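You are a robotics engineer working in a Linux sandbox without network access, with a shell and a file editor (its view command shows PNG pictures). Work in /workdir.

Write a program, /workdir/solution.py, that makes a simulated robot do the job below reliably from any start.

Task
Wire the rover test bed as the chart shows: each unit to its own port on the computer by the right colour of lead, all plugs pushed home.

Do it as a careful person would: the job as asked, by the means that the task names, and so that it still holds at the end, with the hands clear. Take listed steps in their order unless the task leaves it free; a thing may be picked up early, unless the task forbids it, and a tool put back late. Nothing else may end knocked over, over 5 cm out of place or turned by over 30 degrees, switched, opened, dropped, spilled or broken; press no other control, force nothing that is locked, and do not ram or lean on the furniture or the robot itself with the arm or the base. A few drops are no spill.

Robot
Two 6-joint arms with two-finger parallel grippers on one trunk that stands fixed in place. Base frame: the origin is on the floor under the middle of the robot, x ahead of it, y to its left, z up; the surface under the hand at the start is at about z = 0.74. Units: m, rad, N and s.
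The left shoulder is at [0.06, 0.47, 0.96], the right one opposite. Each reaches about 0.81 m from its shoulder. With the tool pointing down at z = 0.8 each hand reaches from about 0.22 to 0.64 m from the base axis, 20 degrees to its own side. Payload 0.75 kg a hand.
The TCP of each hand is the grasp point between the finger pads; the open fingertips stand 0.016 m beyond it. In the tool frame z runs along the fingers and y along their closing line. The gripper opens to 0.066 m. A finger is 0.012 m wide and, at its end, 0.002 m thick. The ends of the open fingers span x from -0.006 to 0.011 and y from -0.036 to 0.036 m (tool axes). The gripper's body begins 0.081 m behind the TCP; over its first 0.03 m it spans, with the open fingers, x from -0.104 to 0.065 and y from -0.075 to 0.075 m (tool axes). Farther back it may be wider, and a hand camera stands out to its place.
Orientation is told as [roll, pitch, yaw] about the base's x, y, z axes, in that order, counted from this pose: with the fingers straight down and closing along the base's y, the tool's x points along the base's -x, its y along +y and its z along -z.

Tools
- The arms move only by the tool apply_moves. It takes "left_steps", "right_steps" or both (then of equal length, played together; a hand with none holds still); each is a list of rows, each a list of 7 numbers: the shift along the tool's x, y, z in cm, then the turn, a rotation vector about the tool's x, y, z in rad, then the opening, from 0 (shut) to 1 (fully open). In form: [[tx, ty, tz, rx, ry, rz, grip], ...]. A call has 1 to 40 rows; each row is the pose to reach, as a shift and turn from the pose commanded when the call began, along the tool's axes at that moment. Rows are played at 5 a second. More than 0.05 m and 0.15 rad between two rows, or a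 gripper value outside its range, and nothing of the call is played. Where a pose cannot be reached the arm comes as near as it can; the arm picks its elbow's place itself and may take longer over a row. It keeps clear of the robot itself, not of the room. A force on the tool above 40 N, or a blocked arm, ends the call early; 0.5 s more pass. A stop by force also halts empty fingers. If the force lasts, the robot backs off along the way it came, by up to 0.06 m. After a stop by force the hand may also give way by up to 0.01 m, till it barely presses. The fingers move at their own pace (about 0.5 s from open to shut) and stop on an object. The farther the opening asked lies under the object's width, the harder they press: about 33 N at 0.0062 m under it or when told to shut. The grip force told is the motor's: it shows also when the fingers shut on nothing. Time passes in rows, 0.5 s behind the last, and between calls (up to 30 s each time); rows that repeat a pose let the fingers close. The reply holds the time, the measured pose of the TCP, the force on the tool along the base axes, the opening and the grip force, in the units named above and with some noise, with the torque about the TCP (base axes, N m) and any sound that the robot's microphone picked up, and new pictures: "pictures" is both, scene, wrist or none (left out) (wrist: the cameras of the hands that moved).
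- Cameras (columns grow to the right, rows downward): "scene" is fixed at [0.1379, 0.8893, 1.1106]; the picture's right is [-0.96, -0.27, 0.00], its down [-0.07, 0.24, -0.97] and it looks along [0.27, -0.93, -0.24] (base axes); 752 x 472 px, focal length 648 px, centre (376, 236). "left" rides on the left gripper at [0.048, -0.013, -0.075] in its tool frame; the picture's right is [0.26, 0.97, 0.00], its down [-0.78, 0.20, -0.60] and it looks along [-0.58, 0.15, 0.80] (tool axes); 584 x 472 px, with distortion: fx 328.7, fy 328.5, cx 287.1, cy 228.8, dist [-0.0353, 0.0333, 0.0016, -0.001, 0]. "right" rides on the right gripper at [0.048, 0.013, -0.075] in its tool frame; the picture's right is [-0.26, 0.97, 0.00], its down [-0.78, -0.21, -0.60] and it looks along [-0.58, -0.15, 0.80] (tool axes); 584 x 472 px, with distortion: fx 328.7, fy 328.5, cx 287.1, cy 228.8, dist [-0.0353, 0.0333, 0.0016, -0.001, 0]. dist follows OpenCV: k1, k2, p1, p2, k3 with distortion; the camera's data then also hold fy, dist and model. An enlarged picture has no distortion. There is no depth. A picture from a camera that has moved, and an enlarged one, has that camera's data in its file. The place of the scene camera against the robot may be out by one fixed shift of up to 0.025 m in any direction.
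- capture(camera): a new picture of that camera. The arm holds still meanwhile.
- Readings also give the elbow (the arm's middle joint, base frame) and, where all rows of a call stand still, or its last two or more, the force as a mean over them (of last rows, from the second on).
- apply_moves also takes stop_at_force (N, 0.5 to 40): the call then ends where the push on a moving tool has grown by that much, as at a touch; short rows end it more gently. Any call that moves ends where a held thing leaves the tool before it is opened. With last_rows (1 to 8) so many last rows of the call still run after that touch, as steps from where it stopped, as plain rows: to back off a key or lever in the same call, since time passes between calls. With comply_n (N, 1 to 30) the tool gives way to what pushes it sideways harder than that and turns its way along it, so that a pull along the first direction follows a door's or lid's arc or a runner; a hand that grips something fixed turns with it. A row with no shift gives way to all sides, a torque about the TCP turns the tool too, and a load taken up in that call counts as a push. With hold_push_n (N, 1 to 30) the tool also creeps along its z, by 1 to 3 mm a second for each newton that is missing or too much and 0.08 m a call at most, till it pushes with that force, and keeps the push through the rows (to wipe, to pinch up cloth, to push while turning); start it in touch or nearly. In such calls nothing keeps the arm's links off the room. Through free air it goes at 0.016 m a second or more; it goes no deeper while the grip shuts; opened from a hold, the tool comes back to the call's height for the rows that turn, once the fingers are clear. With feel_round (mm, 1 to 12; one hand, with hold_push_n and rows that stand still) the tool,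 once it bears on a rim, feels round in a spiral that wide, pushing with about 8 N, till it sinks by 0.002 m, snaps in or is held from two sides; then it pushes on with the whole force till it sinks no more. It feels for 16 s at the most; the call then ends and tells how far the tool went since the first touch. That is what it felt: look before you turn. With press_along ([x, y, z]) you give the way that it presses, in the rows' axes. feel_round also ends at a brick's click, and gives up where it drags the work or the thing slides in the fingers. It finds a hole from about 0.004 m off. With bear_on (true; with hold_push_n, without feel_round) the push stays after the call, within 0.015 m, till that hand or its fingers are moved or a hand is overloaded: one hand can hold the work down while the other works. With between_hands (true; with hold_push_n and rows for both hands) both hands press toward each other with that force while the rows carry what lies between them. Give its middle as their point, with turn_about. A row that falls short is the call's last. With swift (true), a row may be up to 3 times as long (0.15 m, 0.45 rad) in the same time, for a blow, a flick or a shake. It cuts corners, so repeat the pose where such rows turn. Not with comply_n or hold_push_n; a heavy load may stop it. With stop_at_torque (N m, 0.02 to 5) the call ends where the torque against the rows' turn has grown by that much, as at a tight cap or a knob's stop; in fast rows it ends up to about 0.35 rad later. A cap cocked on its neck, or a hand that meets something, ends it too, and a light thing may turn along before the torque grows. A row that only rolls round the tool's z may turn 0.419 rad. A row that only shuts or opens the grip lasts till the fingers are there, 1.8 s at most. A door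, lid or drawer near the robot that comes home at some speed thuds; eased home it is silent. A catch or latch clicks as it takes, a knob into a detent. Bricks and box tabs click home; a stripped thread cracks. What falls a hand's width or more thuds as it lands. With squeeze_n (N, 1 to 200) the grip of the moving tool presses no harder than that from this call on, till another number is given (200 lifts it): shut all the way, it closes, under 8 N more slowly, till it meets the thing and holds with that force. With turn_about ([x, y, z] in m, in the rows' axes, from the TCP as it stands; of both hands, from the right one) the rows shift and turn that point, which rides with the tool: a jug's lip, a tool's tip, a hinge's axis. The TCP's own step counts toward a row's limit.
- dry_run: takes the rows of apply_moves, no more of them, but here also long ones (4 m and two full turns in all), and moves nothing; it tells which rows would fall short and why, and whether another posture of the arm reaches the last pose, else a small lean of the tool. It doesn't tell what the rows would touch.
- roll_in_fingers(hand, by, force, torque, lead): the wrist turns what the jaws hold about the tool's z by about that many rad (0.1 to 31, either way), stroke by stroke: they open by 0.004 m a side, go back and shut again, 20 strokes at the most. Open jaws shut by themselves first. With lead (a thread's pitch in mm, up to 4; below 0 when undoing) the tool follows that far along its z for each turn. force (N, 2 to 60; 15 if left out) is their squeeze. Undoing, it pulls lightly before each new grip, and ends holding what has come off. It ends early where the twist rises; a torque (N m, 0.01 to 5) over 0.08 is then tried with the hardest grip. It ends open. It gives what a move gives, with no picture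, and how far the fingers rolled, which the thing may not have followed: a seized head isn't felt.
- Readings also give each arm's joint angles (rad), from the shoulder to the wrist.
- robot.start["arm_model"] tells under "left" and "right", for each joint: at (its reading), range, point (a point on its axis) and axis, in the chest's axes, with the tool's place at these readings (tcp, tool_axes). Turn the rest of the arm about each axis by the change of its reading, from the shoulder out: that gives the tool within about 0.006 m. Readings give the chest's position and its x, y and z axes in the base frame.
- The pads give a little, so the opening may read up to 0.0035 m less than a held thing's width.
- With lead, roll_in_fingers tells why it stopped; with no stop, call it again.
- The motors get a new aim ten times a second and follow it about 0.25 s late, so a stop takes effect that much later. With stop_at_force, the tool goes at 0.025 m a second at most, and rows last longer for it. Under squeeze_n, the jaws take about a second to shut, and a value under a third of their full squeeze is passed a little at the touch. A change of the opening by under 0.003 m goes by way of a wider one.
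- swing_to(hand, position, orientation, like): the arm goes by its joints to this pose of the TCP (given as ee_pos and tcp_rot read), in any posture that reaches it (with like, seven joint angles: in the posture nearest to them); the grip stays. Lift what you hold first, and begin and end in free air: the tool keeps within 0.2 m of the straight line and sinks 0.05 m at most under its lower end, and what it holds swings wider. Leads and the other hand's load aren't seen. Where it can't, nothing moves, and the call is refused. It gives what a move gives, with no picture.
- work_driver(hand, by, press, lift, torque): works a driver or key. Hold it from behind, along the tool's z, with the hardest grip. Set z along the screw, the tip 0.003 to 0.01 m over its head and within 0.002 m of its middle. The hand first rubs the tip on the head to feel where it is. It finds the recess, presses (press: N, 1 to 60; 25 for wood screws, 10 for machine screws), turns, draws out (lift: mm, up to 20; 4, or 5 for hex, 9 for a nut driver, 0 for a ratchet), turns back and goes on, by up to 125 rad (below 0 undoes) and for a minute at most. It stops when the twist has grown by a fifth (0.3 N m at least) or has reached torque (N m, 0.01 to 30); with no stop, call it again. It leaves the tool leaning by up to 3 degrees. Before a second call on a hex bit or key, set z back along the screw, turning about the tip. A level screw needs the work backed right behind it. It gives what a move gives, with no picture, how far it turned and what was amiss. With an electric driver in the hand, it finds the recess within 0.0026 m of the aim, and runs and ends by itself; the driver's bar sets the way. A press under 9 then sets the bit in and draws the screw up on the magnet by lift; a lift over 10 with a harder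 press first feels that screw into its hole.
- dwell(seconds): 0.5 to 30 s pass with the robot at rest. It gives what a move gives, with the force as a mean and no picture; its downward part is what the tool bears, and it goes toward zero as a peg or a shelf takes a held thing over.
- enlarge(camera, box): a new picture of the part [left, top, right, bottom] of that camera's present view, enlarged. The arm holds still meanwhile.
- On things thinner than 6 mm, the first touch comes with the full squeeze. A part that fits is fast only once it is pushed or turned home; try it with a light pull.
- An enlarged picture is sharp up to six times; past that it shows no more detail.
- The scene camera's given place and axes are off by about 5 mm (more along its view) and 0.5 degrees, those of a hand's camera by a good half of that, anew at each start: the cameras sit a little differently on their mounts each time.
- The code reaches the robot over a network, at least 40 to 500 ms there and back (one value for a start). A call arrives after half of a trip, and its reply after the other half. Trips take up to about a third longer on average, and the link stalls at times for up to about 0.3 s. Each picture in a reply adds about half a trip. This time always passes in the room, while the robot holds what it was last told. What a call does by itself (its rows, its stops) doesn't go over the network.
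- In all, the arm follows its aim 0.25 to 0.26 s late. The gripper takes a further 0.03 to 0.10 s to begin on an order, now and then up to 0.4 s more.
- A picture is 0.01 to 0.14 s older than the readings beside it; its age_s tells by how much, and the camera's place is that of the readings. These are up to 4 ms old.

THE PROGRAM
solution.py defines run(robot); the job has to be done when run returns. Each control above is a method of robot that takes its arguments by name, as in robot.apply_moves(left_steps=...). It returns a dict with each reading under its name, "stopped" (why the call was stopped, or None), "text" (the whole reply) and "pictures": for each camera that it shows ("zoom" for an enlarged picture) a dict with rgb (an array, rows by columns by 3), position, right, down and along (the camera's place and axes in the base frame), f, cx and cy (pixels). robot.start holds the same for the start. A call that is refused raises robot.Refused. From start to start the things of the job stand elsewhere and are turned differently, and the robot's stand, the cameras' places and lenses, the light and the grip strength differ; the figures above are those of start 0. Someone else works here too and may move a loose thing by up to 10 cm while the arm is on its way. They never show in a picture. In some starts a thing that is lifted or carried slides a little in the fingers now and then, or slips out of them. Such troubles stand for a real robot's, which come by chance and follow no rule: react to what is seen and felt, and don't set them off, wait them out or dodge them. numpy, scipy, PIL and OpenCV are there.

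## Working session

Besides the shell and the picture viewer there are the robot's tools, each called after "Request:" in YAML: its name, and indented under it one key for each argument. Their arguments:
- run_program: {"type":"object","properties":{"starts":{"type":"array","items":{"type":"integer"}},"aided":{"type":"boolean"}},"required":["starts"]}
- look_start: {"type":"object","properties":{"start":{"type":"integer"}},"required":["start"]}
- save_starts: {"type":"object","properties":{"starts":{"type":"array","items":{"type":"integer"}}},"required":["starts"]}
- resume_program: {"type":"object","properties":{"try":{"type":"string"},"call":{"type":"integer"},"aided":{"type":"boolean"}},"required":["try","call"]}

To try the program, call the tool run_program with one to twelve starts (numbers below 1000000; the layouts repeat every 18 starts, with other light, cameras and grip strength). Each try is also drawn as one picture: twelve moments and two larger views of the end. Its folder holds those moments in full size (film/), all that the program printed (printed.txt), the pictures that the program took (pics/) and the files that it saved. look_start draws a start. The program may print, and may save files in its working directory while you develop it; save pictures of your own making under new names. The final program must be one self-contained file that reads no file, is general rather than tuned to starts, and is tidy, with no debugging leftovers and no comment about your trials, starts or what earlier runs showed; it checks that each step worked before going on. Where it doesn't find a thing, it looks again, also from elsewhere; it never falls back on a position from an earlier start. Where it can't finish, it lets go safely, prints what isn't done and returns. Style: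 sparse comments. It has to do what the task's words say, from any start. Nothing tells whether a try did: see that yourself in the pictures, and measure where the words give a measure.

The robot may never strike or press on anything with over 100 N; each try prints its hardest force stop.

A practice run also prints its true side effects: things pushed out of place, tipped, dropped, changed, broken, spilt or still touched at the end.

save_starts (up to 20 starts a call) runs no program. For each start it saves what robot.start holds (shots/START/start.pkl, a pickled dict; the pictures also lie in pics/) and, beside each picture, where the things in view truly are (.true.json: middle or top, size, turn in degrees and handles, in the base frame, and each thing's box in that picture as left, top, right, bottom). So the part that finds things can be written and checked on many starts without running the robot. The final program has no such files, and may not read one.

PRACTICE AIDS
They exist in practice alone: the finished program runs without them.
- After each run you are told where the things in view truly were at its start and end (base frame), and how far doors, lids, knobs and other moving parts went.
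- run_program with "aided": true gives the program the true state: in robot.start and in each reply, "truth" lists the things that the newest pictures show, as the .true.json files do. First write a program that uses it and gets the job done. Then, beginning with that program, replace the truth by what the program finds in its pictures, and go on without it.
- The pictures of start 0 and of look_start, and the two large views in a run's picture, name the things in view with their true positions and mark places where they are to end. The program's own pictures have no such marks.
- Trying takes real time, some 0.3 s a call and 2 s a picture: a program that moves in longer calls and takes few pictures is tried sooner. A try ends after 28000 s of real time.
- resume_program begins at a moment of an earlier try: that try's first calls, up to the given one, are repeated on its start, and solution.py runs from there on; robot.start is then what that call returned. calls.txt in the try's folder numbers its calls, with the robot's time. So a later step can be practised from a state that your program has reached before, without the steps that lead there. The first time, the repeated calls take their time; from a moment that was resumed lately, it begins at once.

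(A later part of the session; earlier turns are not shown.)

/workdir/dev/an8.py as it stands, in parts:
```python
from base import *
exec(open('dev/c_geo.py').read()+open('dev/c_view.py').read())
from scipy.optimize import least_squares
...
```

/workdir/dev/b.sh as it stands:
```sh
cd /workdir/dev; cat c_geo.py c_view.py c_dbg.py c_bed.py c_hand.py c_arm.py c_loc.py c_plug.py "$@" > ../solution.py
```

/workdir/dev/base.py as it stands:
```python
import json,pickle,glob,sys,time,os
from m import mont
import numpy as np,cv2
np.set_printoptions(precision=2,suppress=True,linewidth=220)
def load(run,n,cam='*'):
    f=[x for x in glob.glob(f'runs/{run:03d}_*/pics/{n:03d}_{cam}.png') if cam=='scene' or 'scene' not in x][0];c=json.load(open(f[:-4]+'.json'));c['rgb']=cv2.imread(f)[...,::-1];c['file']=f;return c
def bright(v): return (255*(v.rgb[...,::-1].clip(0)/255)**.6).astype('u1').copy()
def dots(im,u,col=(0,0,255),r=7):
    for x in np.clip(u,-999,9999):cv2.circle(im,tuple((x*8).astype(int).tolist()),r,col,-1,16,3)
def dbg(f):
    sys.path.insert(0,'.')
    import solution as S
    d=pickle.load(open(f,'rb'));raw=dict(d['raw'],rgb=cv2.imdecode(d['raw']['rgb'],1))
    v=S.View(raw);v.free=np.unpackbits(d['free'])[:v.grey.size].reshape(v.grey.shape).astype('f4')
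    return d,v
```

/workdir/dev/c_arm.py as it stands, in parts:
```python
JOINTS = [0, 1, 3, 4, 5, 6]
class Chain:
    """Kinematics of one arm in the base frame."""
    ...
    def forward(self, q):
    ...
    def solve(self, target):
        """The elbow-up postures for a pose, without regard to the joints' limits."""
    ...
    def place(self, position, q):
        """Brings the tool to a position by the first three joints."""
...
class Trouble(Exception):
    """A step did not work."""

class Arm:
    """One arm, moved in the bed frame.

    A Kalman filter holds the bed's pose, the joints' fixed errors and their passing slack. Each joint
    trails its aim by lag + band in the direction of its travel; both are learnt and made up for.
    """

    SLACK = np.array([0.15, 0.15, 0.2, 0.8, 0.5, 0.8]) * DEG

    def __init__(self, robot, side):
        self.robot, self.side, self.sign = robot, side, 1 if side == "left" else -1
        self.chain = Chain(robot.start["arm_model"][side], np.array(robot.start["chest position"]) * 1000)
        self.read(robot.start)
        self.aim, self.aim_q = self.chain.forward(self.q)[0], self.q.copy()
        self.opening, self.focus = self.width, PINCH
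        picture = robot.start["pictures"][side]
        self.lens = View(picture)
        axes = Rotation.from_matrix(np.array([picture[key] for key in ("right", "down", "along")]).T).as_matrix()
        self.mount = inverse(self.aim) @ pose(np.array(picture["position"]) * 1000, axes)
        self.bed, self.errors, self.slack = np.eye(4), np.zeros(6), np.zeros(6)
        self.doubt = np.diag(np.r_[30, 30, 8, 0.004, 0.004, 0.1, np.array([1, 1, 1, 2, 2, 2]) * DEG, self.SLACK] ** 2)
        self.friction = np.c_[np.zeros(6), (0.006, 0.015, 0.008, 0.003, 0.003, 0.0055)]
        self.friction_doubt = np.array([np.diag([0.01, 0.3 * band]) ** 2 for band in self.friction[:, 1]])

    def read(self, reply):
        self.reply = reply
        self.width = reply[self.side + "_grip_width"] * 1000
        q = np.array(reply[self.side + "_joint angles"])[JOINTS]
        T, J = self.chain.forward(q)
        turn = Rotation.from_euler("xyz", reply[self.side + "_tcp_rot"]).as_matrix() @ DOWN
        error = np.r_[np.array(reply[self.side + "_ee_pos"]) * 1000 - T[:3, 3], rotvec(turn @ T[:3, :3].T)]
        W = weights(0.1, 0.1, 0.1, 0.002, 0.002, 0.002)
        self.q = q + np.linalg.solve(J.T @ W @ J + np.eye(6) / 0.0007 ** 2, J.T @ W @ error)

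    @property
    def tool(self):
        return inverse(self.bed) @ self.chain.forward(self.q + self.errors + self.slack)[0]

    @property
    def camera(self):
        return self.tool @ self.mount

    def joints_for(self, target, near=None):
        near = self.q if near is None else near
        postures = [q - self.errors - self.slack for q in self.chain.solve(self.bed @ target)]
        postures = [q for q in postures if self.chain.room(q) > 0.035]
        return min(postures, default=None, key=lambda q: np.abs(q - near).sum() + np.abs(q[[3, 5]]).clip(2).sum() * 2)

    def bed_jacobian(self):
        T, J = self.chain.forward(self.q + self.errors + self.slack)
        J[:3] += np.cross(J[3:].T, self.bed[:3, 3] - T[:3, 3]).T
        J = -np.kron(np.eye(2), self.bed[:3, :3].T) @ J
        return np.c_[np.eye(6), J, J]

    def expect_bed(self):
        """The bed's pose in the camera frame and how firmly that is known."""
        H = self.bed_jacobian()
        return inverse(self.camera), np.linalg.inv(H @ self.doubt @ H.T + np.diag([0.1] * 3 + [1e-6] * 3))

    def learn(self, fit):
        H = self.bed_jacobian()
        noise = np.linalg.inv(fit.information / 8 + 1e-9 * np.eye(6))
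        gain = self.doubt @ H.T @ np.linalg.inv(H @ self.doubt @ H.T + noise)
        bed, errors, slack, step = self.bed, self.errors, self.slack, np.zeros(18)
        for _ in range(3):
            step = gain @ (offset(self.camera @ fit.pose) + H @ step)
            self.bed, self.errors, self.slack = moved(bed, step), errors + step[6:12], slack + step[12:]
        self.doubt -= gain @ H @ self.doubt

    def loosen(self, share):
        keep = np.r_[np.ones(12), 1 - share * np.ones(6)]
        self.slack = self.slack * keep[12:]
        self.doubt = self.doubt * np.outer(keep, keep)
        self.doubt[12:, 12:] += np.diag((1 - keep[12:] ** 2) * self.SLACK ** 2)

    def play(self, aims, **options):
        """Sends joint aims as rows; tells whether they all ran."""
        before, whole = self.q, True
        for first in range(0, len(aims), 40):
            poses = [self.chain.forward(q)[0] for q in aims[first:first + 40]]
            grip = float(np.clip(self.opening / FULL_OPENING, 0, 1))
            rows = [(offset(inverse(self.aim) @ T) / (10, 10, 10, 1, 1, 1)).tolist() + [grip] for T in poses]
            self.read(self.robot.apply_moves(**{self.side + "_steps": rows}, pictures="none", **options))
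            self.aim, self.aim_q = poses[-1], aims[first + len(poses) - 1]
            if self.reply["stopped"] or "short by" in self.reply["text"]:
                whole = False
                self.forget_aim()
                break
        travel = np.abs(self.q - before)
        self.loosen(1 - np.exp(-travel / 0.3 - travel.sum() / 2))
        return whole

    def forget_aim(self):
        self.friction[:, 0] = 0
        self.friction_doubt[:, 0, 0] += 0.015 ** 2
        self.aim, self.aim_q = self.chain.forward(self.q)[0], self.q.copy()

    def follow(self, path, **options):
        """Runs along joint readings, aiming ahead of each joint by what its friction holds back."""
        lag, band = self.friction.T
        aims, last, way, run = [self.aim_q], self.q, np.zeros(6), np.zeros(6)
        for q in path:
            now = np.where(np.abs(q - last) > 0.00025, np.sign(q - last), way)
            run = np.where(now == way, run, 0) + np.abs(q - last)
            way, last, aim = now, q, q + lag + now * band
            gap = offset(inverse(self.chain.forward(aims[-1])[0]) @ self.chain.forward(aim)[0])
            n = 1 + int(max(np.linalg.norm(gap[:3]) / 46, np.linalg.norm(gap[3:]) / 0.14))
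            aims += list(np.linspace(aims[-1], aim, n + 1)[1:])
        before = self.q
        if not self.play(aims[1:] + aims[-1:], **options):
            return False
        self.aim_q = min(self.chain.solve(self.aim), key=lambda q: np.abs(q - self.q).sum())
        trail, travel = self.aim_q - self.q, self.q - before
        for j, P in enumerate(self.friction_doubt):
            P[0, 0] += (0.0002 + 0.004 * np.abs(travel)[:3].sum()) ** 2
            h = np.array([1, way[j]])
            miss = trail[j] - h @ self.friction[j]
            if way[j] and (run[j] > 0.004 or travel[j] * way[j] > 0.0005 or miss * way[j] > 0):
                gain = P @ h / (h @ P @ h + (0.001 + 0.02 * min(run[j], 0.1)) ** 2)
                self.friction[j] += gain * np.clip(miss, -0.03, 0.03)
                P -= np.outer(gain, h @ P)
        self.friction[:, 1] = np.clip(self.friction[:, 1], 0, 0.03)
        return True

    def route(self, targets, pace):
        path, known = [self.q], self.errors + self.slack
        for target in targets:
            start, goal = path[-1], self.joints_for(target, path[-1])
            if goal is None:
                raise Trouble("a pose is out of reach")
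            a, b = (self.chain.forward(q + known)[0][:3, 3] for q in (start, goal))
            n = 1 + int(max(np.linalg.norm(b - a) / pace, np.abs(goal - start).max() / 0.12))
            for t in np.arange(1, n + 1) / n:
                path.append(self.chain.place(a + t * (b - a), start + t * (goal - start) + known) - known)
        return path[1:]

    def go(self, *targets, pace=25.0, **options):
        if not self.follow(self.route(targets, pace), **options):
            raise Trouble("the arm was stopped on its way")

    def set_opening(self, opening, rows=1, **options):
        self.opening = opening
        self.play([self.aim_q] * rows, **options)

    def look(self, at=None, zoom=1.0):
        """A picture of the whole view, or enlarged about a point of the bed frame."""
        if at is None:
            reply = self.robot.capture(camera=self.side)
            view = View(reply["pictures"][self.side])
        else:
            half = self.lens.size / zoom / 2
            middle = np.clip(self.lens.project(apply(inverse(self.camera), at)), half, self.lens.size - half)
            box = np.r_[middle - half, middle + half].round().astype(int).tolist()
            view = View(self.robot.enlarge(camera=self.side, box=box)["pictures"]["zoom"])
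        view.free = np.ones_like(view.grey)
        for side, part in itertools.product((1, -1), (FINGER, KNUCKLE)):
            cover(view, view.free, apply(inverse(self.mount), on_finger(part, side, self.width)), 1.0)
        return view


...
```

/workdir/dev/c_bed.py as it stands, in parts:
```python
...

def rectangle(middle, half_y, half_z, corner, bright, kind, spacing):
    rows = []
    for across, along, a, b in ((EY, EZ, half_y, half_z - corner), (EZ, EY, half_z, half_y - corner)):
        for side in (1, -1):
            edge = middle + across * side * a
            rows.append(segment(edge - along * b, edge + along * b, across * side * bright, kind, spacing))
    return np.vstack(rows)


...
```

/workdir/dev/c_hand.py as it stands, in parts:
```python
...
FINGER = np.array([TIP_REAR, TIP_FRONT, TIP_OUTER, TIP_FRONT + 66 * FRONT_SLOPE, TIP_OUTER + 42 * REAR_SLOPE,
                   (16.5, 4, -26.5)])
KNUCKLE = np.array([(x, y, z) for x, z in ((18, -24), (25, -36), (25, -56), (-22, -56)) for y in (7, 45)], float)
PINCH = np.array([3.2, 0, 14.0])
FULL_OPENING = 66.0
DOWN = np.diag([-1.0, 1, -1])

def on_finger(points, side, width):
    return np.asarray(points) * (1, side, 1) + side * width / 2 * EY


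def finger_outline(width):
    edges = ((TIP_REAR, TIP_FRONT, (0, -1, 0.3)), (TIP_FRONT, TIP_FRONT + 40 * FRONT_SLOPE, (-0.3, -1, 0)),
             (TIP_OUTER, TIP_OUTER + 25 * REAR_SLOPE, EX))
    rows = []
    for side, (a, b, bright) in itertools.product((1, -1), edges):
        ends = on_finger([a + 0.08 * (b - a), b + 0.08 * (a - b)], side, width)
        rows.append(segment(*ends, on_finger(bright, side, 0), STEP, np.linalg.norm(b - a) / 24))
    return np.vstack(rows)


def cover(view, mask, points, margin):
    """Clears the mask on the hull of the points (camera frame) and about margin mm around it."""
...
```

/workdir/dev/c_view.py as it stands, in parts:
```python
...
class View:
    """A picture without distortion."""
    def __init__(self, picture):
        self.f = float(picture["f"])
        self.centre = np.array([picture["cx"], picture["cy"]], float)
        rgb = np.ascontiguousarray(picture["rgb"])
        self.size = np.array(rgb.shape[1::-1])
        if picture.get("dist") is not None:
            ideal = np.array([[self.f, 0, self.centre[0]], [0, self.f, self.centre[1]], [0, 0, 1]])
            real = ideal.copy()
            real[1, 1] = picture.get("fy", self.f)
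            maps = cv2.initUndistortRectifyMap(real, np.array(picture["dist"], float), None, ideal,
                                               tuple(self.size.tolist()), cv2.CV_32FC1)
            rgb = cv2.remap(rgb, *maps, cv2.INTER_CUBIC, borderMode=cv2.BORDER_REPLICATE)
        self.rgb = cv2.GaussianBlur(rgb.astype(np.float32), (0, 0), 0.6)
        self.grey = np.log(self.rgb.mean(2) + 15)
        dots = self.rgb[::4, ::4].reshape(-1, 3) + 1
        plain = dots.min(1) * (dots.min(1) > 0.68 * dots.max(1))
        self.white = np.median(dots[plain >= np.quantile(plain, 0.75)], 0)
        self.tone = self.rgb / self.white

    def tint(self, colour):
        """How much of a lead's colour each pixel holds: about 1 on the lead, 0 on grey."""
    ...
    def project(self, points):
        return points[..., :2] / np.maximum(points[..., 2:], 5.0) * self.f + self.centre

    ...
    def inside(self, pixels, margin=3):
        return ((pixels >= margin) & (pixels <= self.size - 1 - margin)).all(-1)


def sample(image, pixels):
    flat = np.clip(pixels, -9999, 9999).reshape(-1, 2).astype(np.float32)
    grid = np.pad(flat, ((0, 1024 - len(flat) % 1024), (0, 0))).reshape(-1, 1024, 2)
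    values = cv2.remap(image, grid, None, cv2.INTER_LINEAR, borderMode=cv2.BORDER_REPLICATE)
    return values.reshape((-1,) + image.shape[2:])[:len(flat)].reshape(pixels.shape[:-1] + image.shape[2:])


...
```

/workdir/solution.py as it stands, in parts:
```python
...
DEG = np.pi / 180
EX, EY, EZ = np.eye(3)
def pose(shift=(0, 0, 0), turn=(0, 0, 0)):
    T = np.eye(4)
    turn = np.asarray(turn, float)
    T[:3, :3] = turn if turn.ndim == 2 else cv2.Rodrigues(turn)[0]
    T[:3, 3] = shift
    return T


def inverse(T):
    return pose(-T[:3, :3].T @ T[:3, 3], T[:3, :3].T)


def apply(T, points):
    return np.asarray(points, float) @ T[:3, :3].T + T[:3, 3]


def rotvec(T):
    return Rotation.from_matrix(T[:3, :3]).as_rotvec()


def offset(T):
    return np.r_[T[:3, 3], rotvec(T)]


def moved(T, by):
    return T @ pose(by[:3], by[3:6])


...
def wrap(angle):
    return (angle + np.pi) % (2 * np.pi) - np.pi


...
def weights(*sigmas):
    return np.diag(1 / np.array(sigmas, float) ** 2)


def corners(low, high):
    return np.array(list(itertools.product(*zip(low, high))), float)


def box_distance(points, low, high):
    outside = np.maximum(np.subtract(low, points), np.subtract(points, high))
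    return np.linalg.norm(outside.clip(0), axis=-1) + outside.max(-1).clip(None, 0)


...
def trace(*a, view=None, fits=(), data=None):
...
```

```bash
cd /workdir; python3 - <<'E'
s=open('dev/c_hand.py').read()
s=s.replace("FULL_OPENING = 66.0\n","FULL_OPENING, PICK_OPENING = 66.0, 29.0\n")
s=s.replace("PINCH = ","""HOUSING = np.vstack([np.mgrid[-104:65:12j, -75:75:11j, -111:-81:2j].reshape(3, -1).T,
                     np.mgrid[-104:45:7j, -50:50:5j, -200:-140:3j].reshape(3, -1).T,
                     np.mgrid[40:62:2j, -35:35:6j, -70:-69].reshape(3, -1).T])
PINCH = """)
s=s.replace("def finger_outline","""def hand_points(width):
    finger = np.vstack([np.linspace(FINGER[:3], FINGER[[5, 3, 4]], 8).reshape(-1, 3), KNUCKLE])
    return np.vstack([on_finger(finger, 1, width), on_finger(finger, -1, width), HOUSING])


def hand_pose(pinch, yaw, lean):
    \"\"\"The tool's pose with the fingertips at a point, turned by yaw and pointing forward by lean.\"\"\"
    return pose(pinch, yaw * EZ) @ pose(turn=-lean * EY) @ pose(turn=DOWN) @ pose(-PINCH)


def finger_outline""")
open('dev/c_hand.py','w').write(s)

s=open('dev/c_bed.py').read()
s=s.replace("\n\ndef rectangle","\nSURROUNDINGS = [((175, -260, 0), (400, 260, 280)), ((-900, -900, -50), (900, 900, 0))]  # chart and table\n\n\ndef rectangle",1).replace("\n\nSURR","\nSURR")
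open('dev/c_bed.py','w').write(s)

s=open('dev/c_arm.py').read()
s=s[:s.index('class Arm:')]+'''class Arm:
    """One arm, moved in the bed frame.

    A Kalman filter holds the bed's pose, the joints' fixed errors and their passing slack. Each joint
    trails its aim by lag + band in the direction of its travel; both are learnt and made up for.
    """

    SLACK = np.array([0.15, 0.15, 0.2, 0.8, 0.5, 0.8]) * DEG
    STAND = (-300, -700, 0), (182, 700, 833)

    def __init__(self, robot, side):
        self.robot, self.side, self.sign = robot, side, 1 if side == "left" else -1
        self.chain = Chain(robot.start["arm_model"][side], np.array(robot.start["chest position"]) * 1000)
        self.heard = ""
        self.read(robot.start)
        self.aim, self.aim_q = self.chain.forward(self.q)[0], self.q.copy()
        self.opening, self.held, self.obstacles = FULL_OPENING, None, []
        picture = robot.start["pictures"][side]
        self.lens = View(picture)
        axes = Rotation.from_matrix(np.array([picture[key] for key in ("right", "down", "along")]).T).as_matrix()
        self.mount = inverse(self.aim) @ pose(np.array(picture["position"]) * 1000, axes)
        self.bed, self.errors, self.slack = np.eye(4), np.zeros(6), np.zeros(6)
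        self.doubt = np.diag(np.r_[40, 40, 8, 0.004, 0.004, 0.1, np.array([1, 1, 1, 2, 2, 2]) * DEG, self.SLACK] ** 2)
        self.friction = np.c_[np.zeros(6), (0.0055, 0.011, 0.007, 0.0025, 0.002, 0.0045)]
        self.friction_doubt = np.array([np.diag([0.01, 0.2 * band]) ** 2 for band in self.friction[:, 1]])

    def read(self, reply):
        self.reply = reply
        self.heard += str(reply.get("heard", ""))
        self.width = reply[self.side + "_grip_width"] * 1000
        self.force = np.array(reply[self.side + "_contact_force"])
        q = np.array(reply[self.side + "_joint angles"])[JOINTS]
        T, J = self.chain.forward(q)
        turn = Rotation.from_euler("xyz", reply[self.side + "_tcp_rot"]).as_matrix() @ DOWN
        error = np.r_[np.array(reply[self.side + "_ee_pos"]) * 1000 - T[:3, 3], rotvec(turn @ T[:3, :3].T)]
        W = weights(0.1, 0.1, 0.1, 0.002, 0.002, 0.002)
        self.q = q + np.linalg.solve(J.T @ W @ J + np.eye(6) / 0.0007 ** 2, J.T @ W @ error)

    def tool_at(self, q):
        return inverse(self.bed) @ self.chain.forward(q + self.errors + self.slack)[0]

    @property
    def tool(self):
        return self.tool_at(self.q)

    @property
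    def camera(self):
        return self.tool @ self.mount

    def joints_for(self, target, near):
        postures = [q - self.errors - self.slack for q in self.chain.solve(self.bed @ target)]
        return min((q for q in postures if self.chain.room(q) > 0.025), default=None,
                   key=lambda q: np.abs(q - near).sum() + 20 * np.abs(q[[3, 5]]).clip(2.3).sum())

    def clearance(self, tool, width):
        points = hand_points(width)
        if self.held is not None:
            points = np.vstack([points, apply(self.held, corners((-28, -8, -7), (8, 8, 7)))])
        points = apply(tool, points)
        gaps = [box_distance(apply(self.bed, points), *self.STAND).min()]
        if self.obstacles:
            gaps.append(box_distance(points[:, None], *np.swapaxes(self.obstacles, 0, 1)).min())
        return min(gaps)

    def strain(self, tool):
        """The cost of working at a pose: 0 where it is easy, infinite where it is barred."""
        q = self.joints_for(tool, np.zeros(6))
        room = -1 if q is None else self.chain.room(q)
        if room < 0.045 or self.clearance(tool, PICK_OPENING) < 1:
            return np.inf
        return (max(0, 0.13 - room) / 0.06) ** 2 + (max(0, 0.4 - abs(q[4])) / 0.15) ** 2

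    def bed_jacobian(self):
        T, J = self.chain.forward(self.q + self.errors + self.slack)
        J[:3] += np.cross(J[3:].T, self.bed[:3, 3] - T[:3, 3]).T
        J = -np.kron(np.eye(2), self.bed[:3, :3].T) @ J
        return np.c_[np.eye(6), J, J]

    def expect_bed(self):
        """The bed's pose in the camera frame and how firmly that is known."""
        H = self.bed_jacobian()
        return inverse(self.camera), np.linalg.inv(H @ self.doubt @ H.T + np.diag([0.1] * 3 + [1e-6] * 3))

    def learn_bed(self, fit):
        H = self.bed_jacobian()
        noise = np.linalg.inv(fit.information / 8 + 1e-9 * np.eye(6))
        gain = self.doubt @ H.T @ np.linalg.inv(H @ self.doubt @ H.T + noise)
        bed, errors, slack, step = self.bed, self.errors, self.slack, np.zeros(18)
        for _ in range(3):
            step = gain @ (offset(self.camera @ fit.pose) + H @ step)
            self.bed, self.errors, self.slack = moved(bed, step), errors + step[6:12], slack + step[12:]
        self.doubt -= gain @ H @ self.doubt

    def loosen(self, share):
        keep = np.r_[np.ones(12), 1 - share * np.ones(6)]
        self.slack = self.slack * keep[12:]
        self.doubt = self.doubt * np.outer(keep, keep)
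        self.doubt[12:, 12:] += np.diag((1 - keep[12:] ** 2) * self.SLACK ** 2)

    def learn_friction(self, travel, way, run):
        for j, P in enumerate(self.friction_doubt):
            P[0, 0] += (0.0002 + 0.004 * np.abs(travel)[:3].sum()) ** 2
            h = np.array([1, way[j]])
            miss = self.aim_q[j] - self.q[j] - h @ self.friction[j]
            if way[j] and (run[j] > 0.004 or travel[j] * way[j] > 0.0005 or miss * way[j] > 0):
                gain = P @ h / (h @ P @ h + (0.0015 + 0.02 * min(run[j], 0.1)) ** 2)
                self.friction[j] += gain * np.clip(miss, -0.03, 0.03)
                P -= np.outer(gain, h @ P)
        self.friction[:, 1] = np.clip(self.friction[:, 1], 0, 0.03)

    def play(self, aims):
        """Sends joint aims as rows; tells whether they all ran."""
        before, whole = self.q, True
        for first in range(0, len(aims), 40):
            poses = [self.chain.forward(q)[0] for q in aims[first:first + 40]]
            grip = self.opening / FULL_OPENING
            rows = [(offset(inverse(self.aim) @ T) / (10, 10, 10, 1, 1, 1)).tolist() + [grip] for T in poses]
            reply = self.robot.apply_moves(**{self.side + "_steps": rows}, pictures="none")
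            self.read(reply)
            self.aim = poses[-1]
            if reply["stopped"] or "short by" in reply["text"]:
                trace("STOP", reply["stopped"], [l for l in reply["text"].split("\\n") if "short by" in l])
                self.aim, self.friction[:, 0], whole = self.chain.forward(self.q)[0], 0, False
                self.friction_doubt[:, 0, 0] += 0.015 ** 2
                break
        self.aim_q = min(self.chain.solve(self.aim), key=lambda q: np.abs(wrap(q - self.q)).sum())
        self.aim_q = self.q + wrap(self.aim_q - self.q)
        travel = np.abs(self.q - before)
        self.loosen(1 - np.exp(-travel / 0.3 - travel.sum() / 2))
        return whole

    def follow(self, path, touching=False):
        """Runs along joint readings, aiming ahead of each joint by what its friction holds back."""
        lag, band = self.friction.T
        aims, before, way, run = [self.aim_q], self.q, np.zeros(6), np.zeros(6)
        for last, q in zip([before] + path, path):
            now = np.where(np.abs(q - last) > 0.00025, np.sign(q - last), way)
            way, run = now, np.where(now == way, run, 0) + np.abs(q - last)
            aim = q + lag + way * band
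            gap = offset(inverse(self.chain.forward(aims[-1])[0]) @ self.chain.forward(aim)[0])
            n = 1 + int(max(np.linalg.norm(gap[:3]) / 45, np.linalg.norm(gap[3:]) / 0.135))
            aims += list(np.linspace(aims[-1], aim, n + 1)[1:])
        if not self.play(aims[1:] + aims[-1:]):
            raise Trouble("the arm was stopped on its way")
        if not touching:
            self.learn_friction(self.q - before, way, run)

    def route(self, targets, pace):
        path, known = [self.q], self.errors + self.slack
        for target in targets:
            start, goal = path[-1], self.joints_for(target, path[-1])
            if goal is None:
                raise Trouble("a pose is out of reach")
            a, b = (self.chain.forward(q + known)[0][:3, 3] for q in (start, goal))
            n = 1 + int(max(np.linalg.norm(b - a) / pace, np.abs(goal - start).max() / 0.12))
            for t in np.arange(1, n + 1) / n:
                path.append(self.chain.place(a + t * (b - a), start + t * (goal - start) + known) - known)
        return path[1:]

    def go(self, *targets, pace=8.0, touching=False):
        self.follow(self.route(targets, pace), touching)

    def travel(self, target, pace=32.0):
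        """Goes to a pose by the lowest way that keeps clear of the bed."""
        ends, width = (self.tool, target), max(self.width, self.opening)
        wanted = min(10, *(self.clearance(T, width) - 1 for T in ends))
        for lift in (0, 25, 60, 120):
            stops = [pose((-0.4 * lift, 0, lift)) @ T for T in ends if lift and T[2, 3] < 200]
            path = self.route([T for T in stops if self.joints_for(T, self.q) is not None] + [target], pace)
            if all(self.chain.room(q) > 0.01 and self.clearance(self.tool_at(q), width) >= wanted for q in path):
                return self.follow(path)
        raise Trouble("there is no clear way")

    def settle(self, target, point, within, tries):
        """Corrects till a point of the tool lies where the target puts it."""
        for _ in range(tries):
            if (np.abs(apply(self.tool, point) - apply(target, point)) < within).all():
                break
            self.go(target, pace=4)
        return apply(self.tool, point) - apply(target, point)

    def set_opening(self, opening):
        self.opening = opening
        self.play([self.aim_q])

    def look(self, at=None, zoom=1.0):
        """A picture of the whole view, or enlarged about a point of the bed frame."""
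        if at is None:
            view = View(self.robot.capture(camera=self.side)["pictures"][self.side])
        else:
            half = self.lens.size / zoom / 2
            middle = np.clip(self.lens.project(apply(inverse(self.camera), at)), half, self.lens.size - half)
            box = np.r_[middle - half, middle + half].round().astype(int).tolist()
            view = View(self.robot.enlarge(camera=self.side, box=box)["pictures"]["zoom"])
        for side, part in itertools.product((1, -1), (FINGER, KNUCKLE)):
            cover(view, view.free, apply(inverse(self.mount), on_finger(part, side, self.width)), 1.0)
        return view


'''
open('dev/c_arm.py','w').write(s)
s=open('dev/c_view.py').read()
s=s.replace("        self.tone = self.rgb / self.white\n","        self.tone = self.rgb / self.white\n        self.free = np.ones_like(self.grey)\n")
open('dev/c_view.py','w').write(s)
E
sh dev/b.sh x2.py
cat > dev/an16.py <<'E'
from base import *
sys.path.insert(0,'.')
from solution import *
st=pickle.load(open(f'shots/0/start.pkl','rb'))
class R:
    start=st
    def capture(camera):return st
a=Arm(R,'left');v=a.look()
G=np.stack(np.mgrid[270:520:15,-540:541:20,747:748],-1)[:,:,0]
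W=np.exp(-((G[...,0]-410)/130)**2-(G[...,1]/450)**2)
res=[]
for x,y,z,yaw,lean in itertools.product((200,240,280,320,360),(220,260,300),(1060,1110,1160),range(-60,21,10),range(-15,26,5)):
    T=hand_pose((x,y,z),yaw*DEG,lean*DEG);q=a.joints_for(T,np.zeros(6))
    if q is None or a.chain.room(q)<.12:continue
    u=v.project(apply(inverse(T@a.mount),G));m=v.inside(u,10)&(sample(cv2.erode(v.free,np.ones((15,15))),u)>.5)
    res.append((((m|m[:,::-1])*W).sum()/W.sum(),x,y,z,yaw,lean,m))
res.sort(key=lambda r:-r[0])
for z in(1060,1110,1160):
  for y in (220,260,300):print([np.round(r[:6],2).tolist() for r in res if r[3]==z and r[2]==y][:3])
E
python3 dev/an16.py
```

```text
[[0.99, 200.0, 220.0, 1060.0, -60.0, -5.0], [0.99, 200.0, 220.0, 1060.0, -60.0, -10.0], [0.99, 240.0, 220.0, 1060.0, -50.0, -15.0]]
[[1.0, 200.0, 260.0, 1060.0, -50.0, -10.0], [0.99, 200.0, 260.0, 1060.0, -60.0, -5.0], [0.99, 240.0, 260.0, 1060.0, -50.0, -10.0]]
[[0.99, 200.0, 300.0, 1060.0, -60.0, -10.0], [0.99, 200.0, 300.0, 1060.0, -50.0, -5.0], [0.99, 200.0, 300.0, 1060.0, -60.0, -5.0]]
[[1.0, 200.0, 220.0, 1110.0, -50.0, -15.0], [1.0, 200.0, 220.0, 1110.0, -50.0, -10.0], [1.0, 240.0, 220.0, 1110.0, -50.0, -15.0]]
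[[1.0, 200.0, 260.0, 1110.0, -50.0, -15.0], [1.0, 200.0, 260.0, 1110.0, -50.0, -10.0], [1.0, 200.0, 260.0, 1110.0, -60.0, -15.0]]
[[1.0, 200.0, 300.0, 1110.0, -60.0, -10.0], [1.0, 200.0, 300.0, 1110.0, -50.0, -5.0], [1.0, 240.0, 300.0, 1110.0, -60.0, -15.0]]
[[0.99, 200.0, 220.0, 1160.0, -60.0, -5.0], [0.99, 200.0, 220.0, 1160.0, -20.0, 10.0], [0.99, 200.0, 220.0, 1160.0, -40.0, 0.0]]
[[0.99, 200.0, 260.0, 1160.0, -50.0, -5.0], [0.99, 200.0, 260.0, 1160.0, -60.0, -5.0], [0.98, 200.0, 260.0, 1160.0, -60.0, 0.0]]
[[1.0, 200.0, 300.0, 1160.0, -50.0, -5.0], [0.99, 200.0, 300.0, 1160.0, -60.0, -5.0], [0.99, 200.0, 300.0, 1160.0, -50.0, 0.0]]
```

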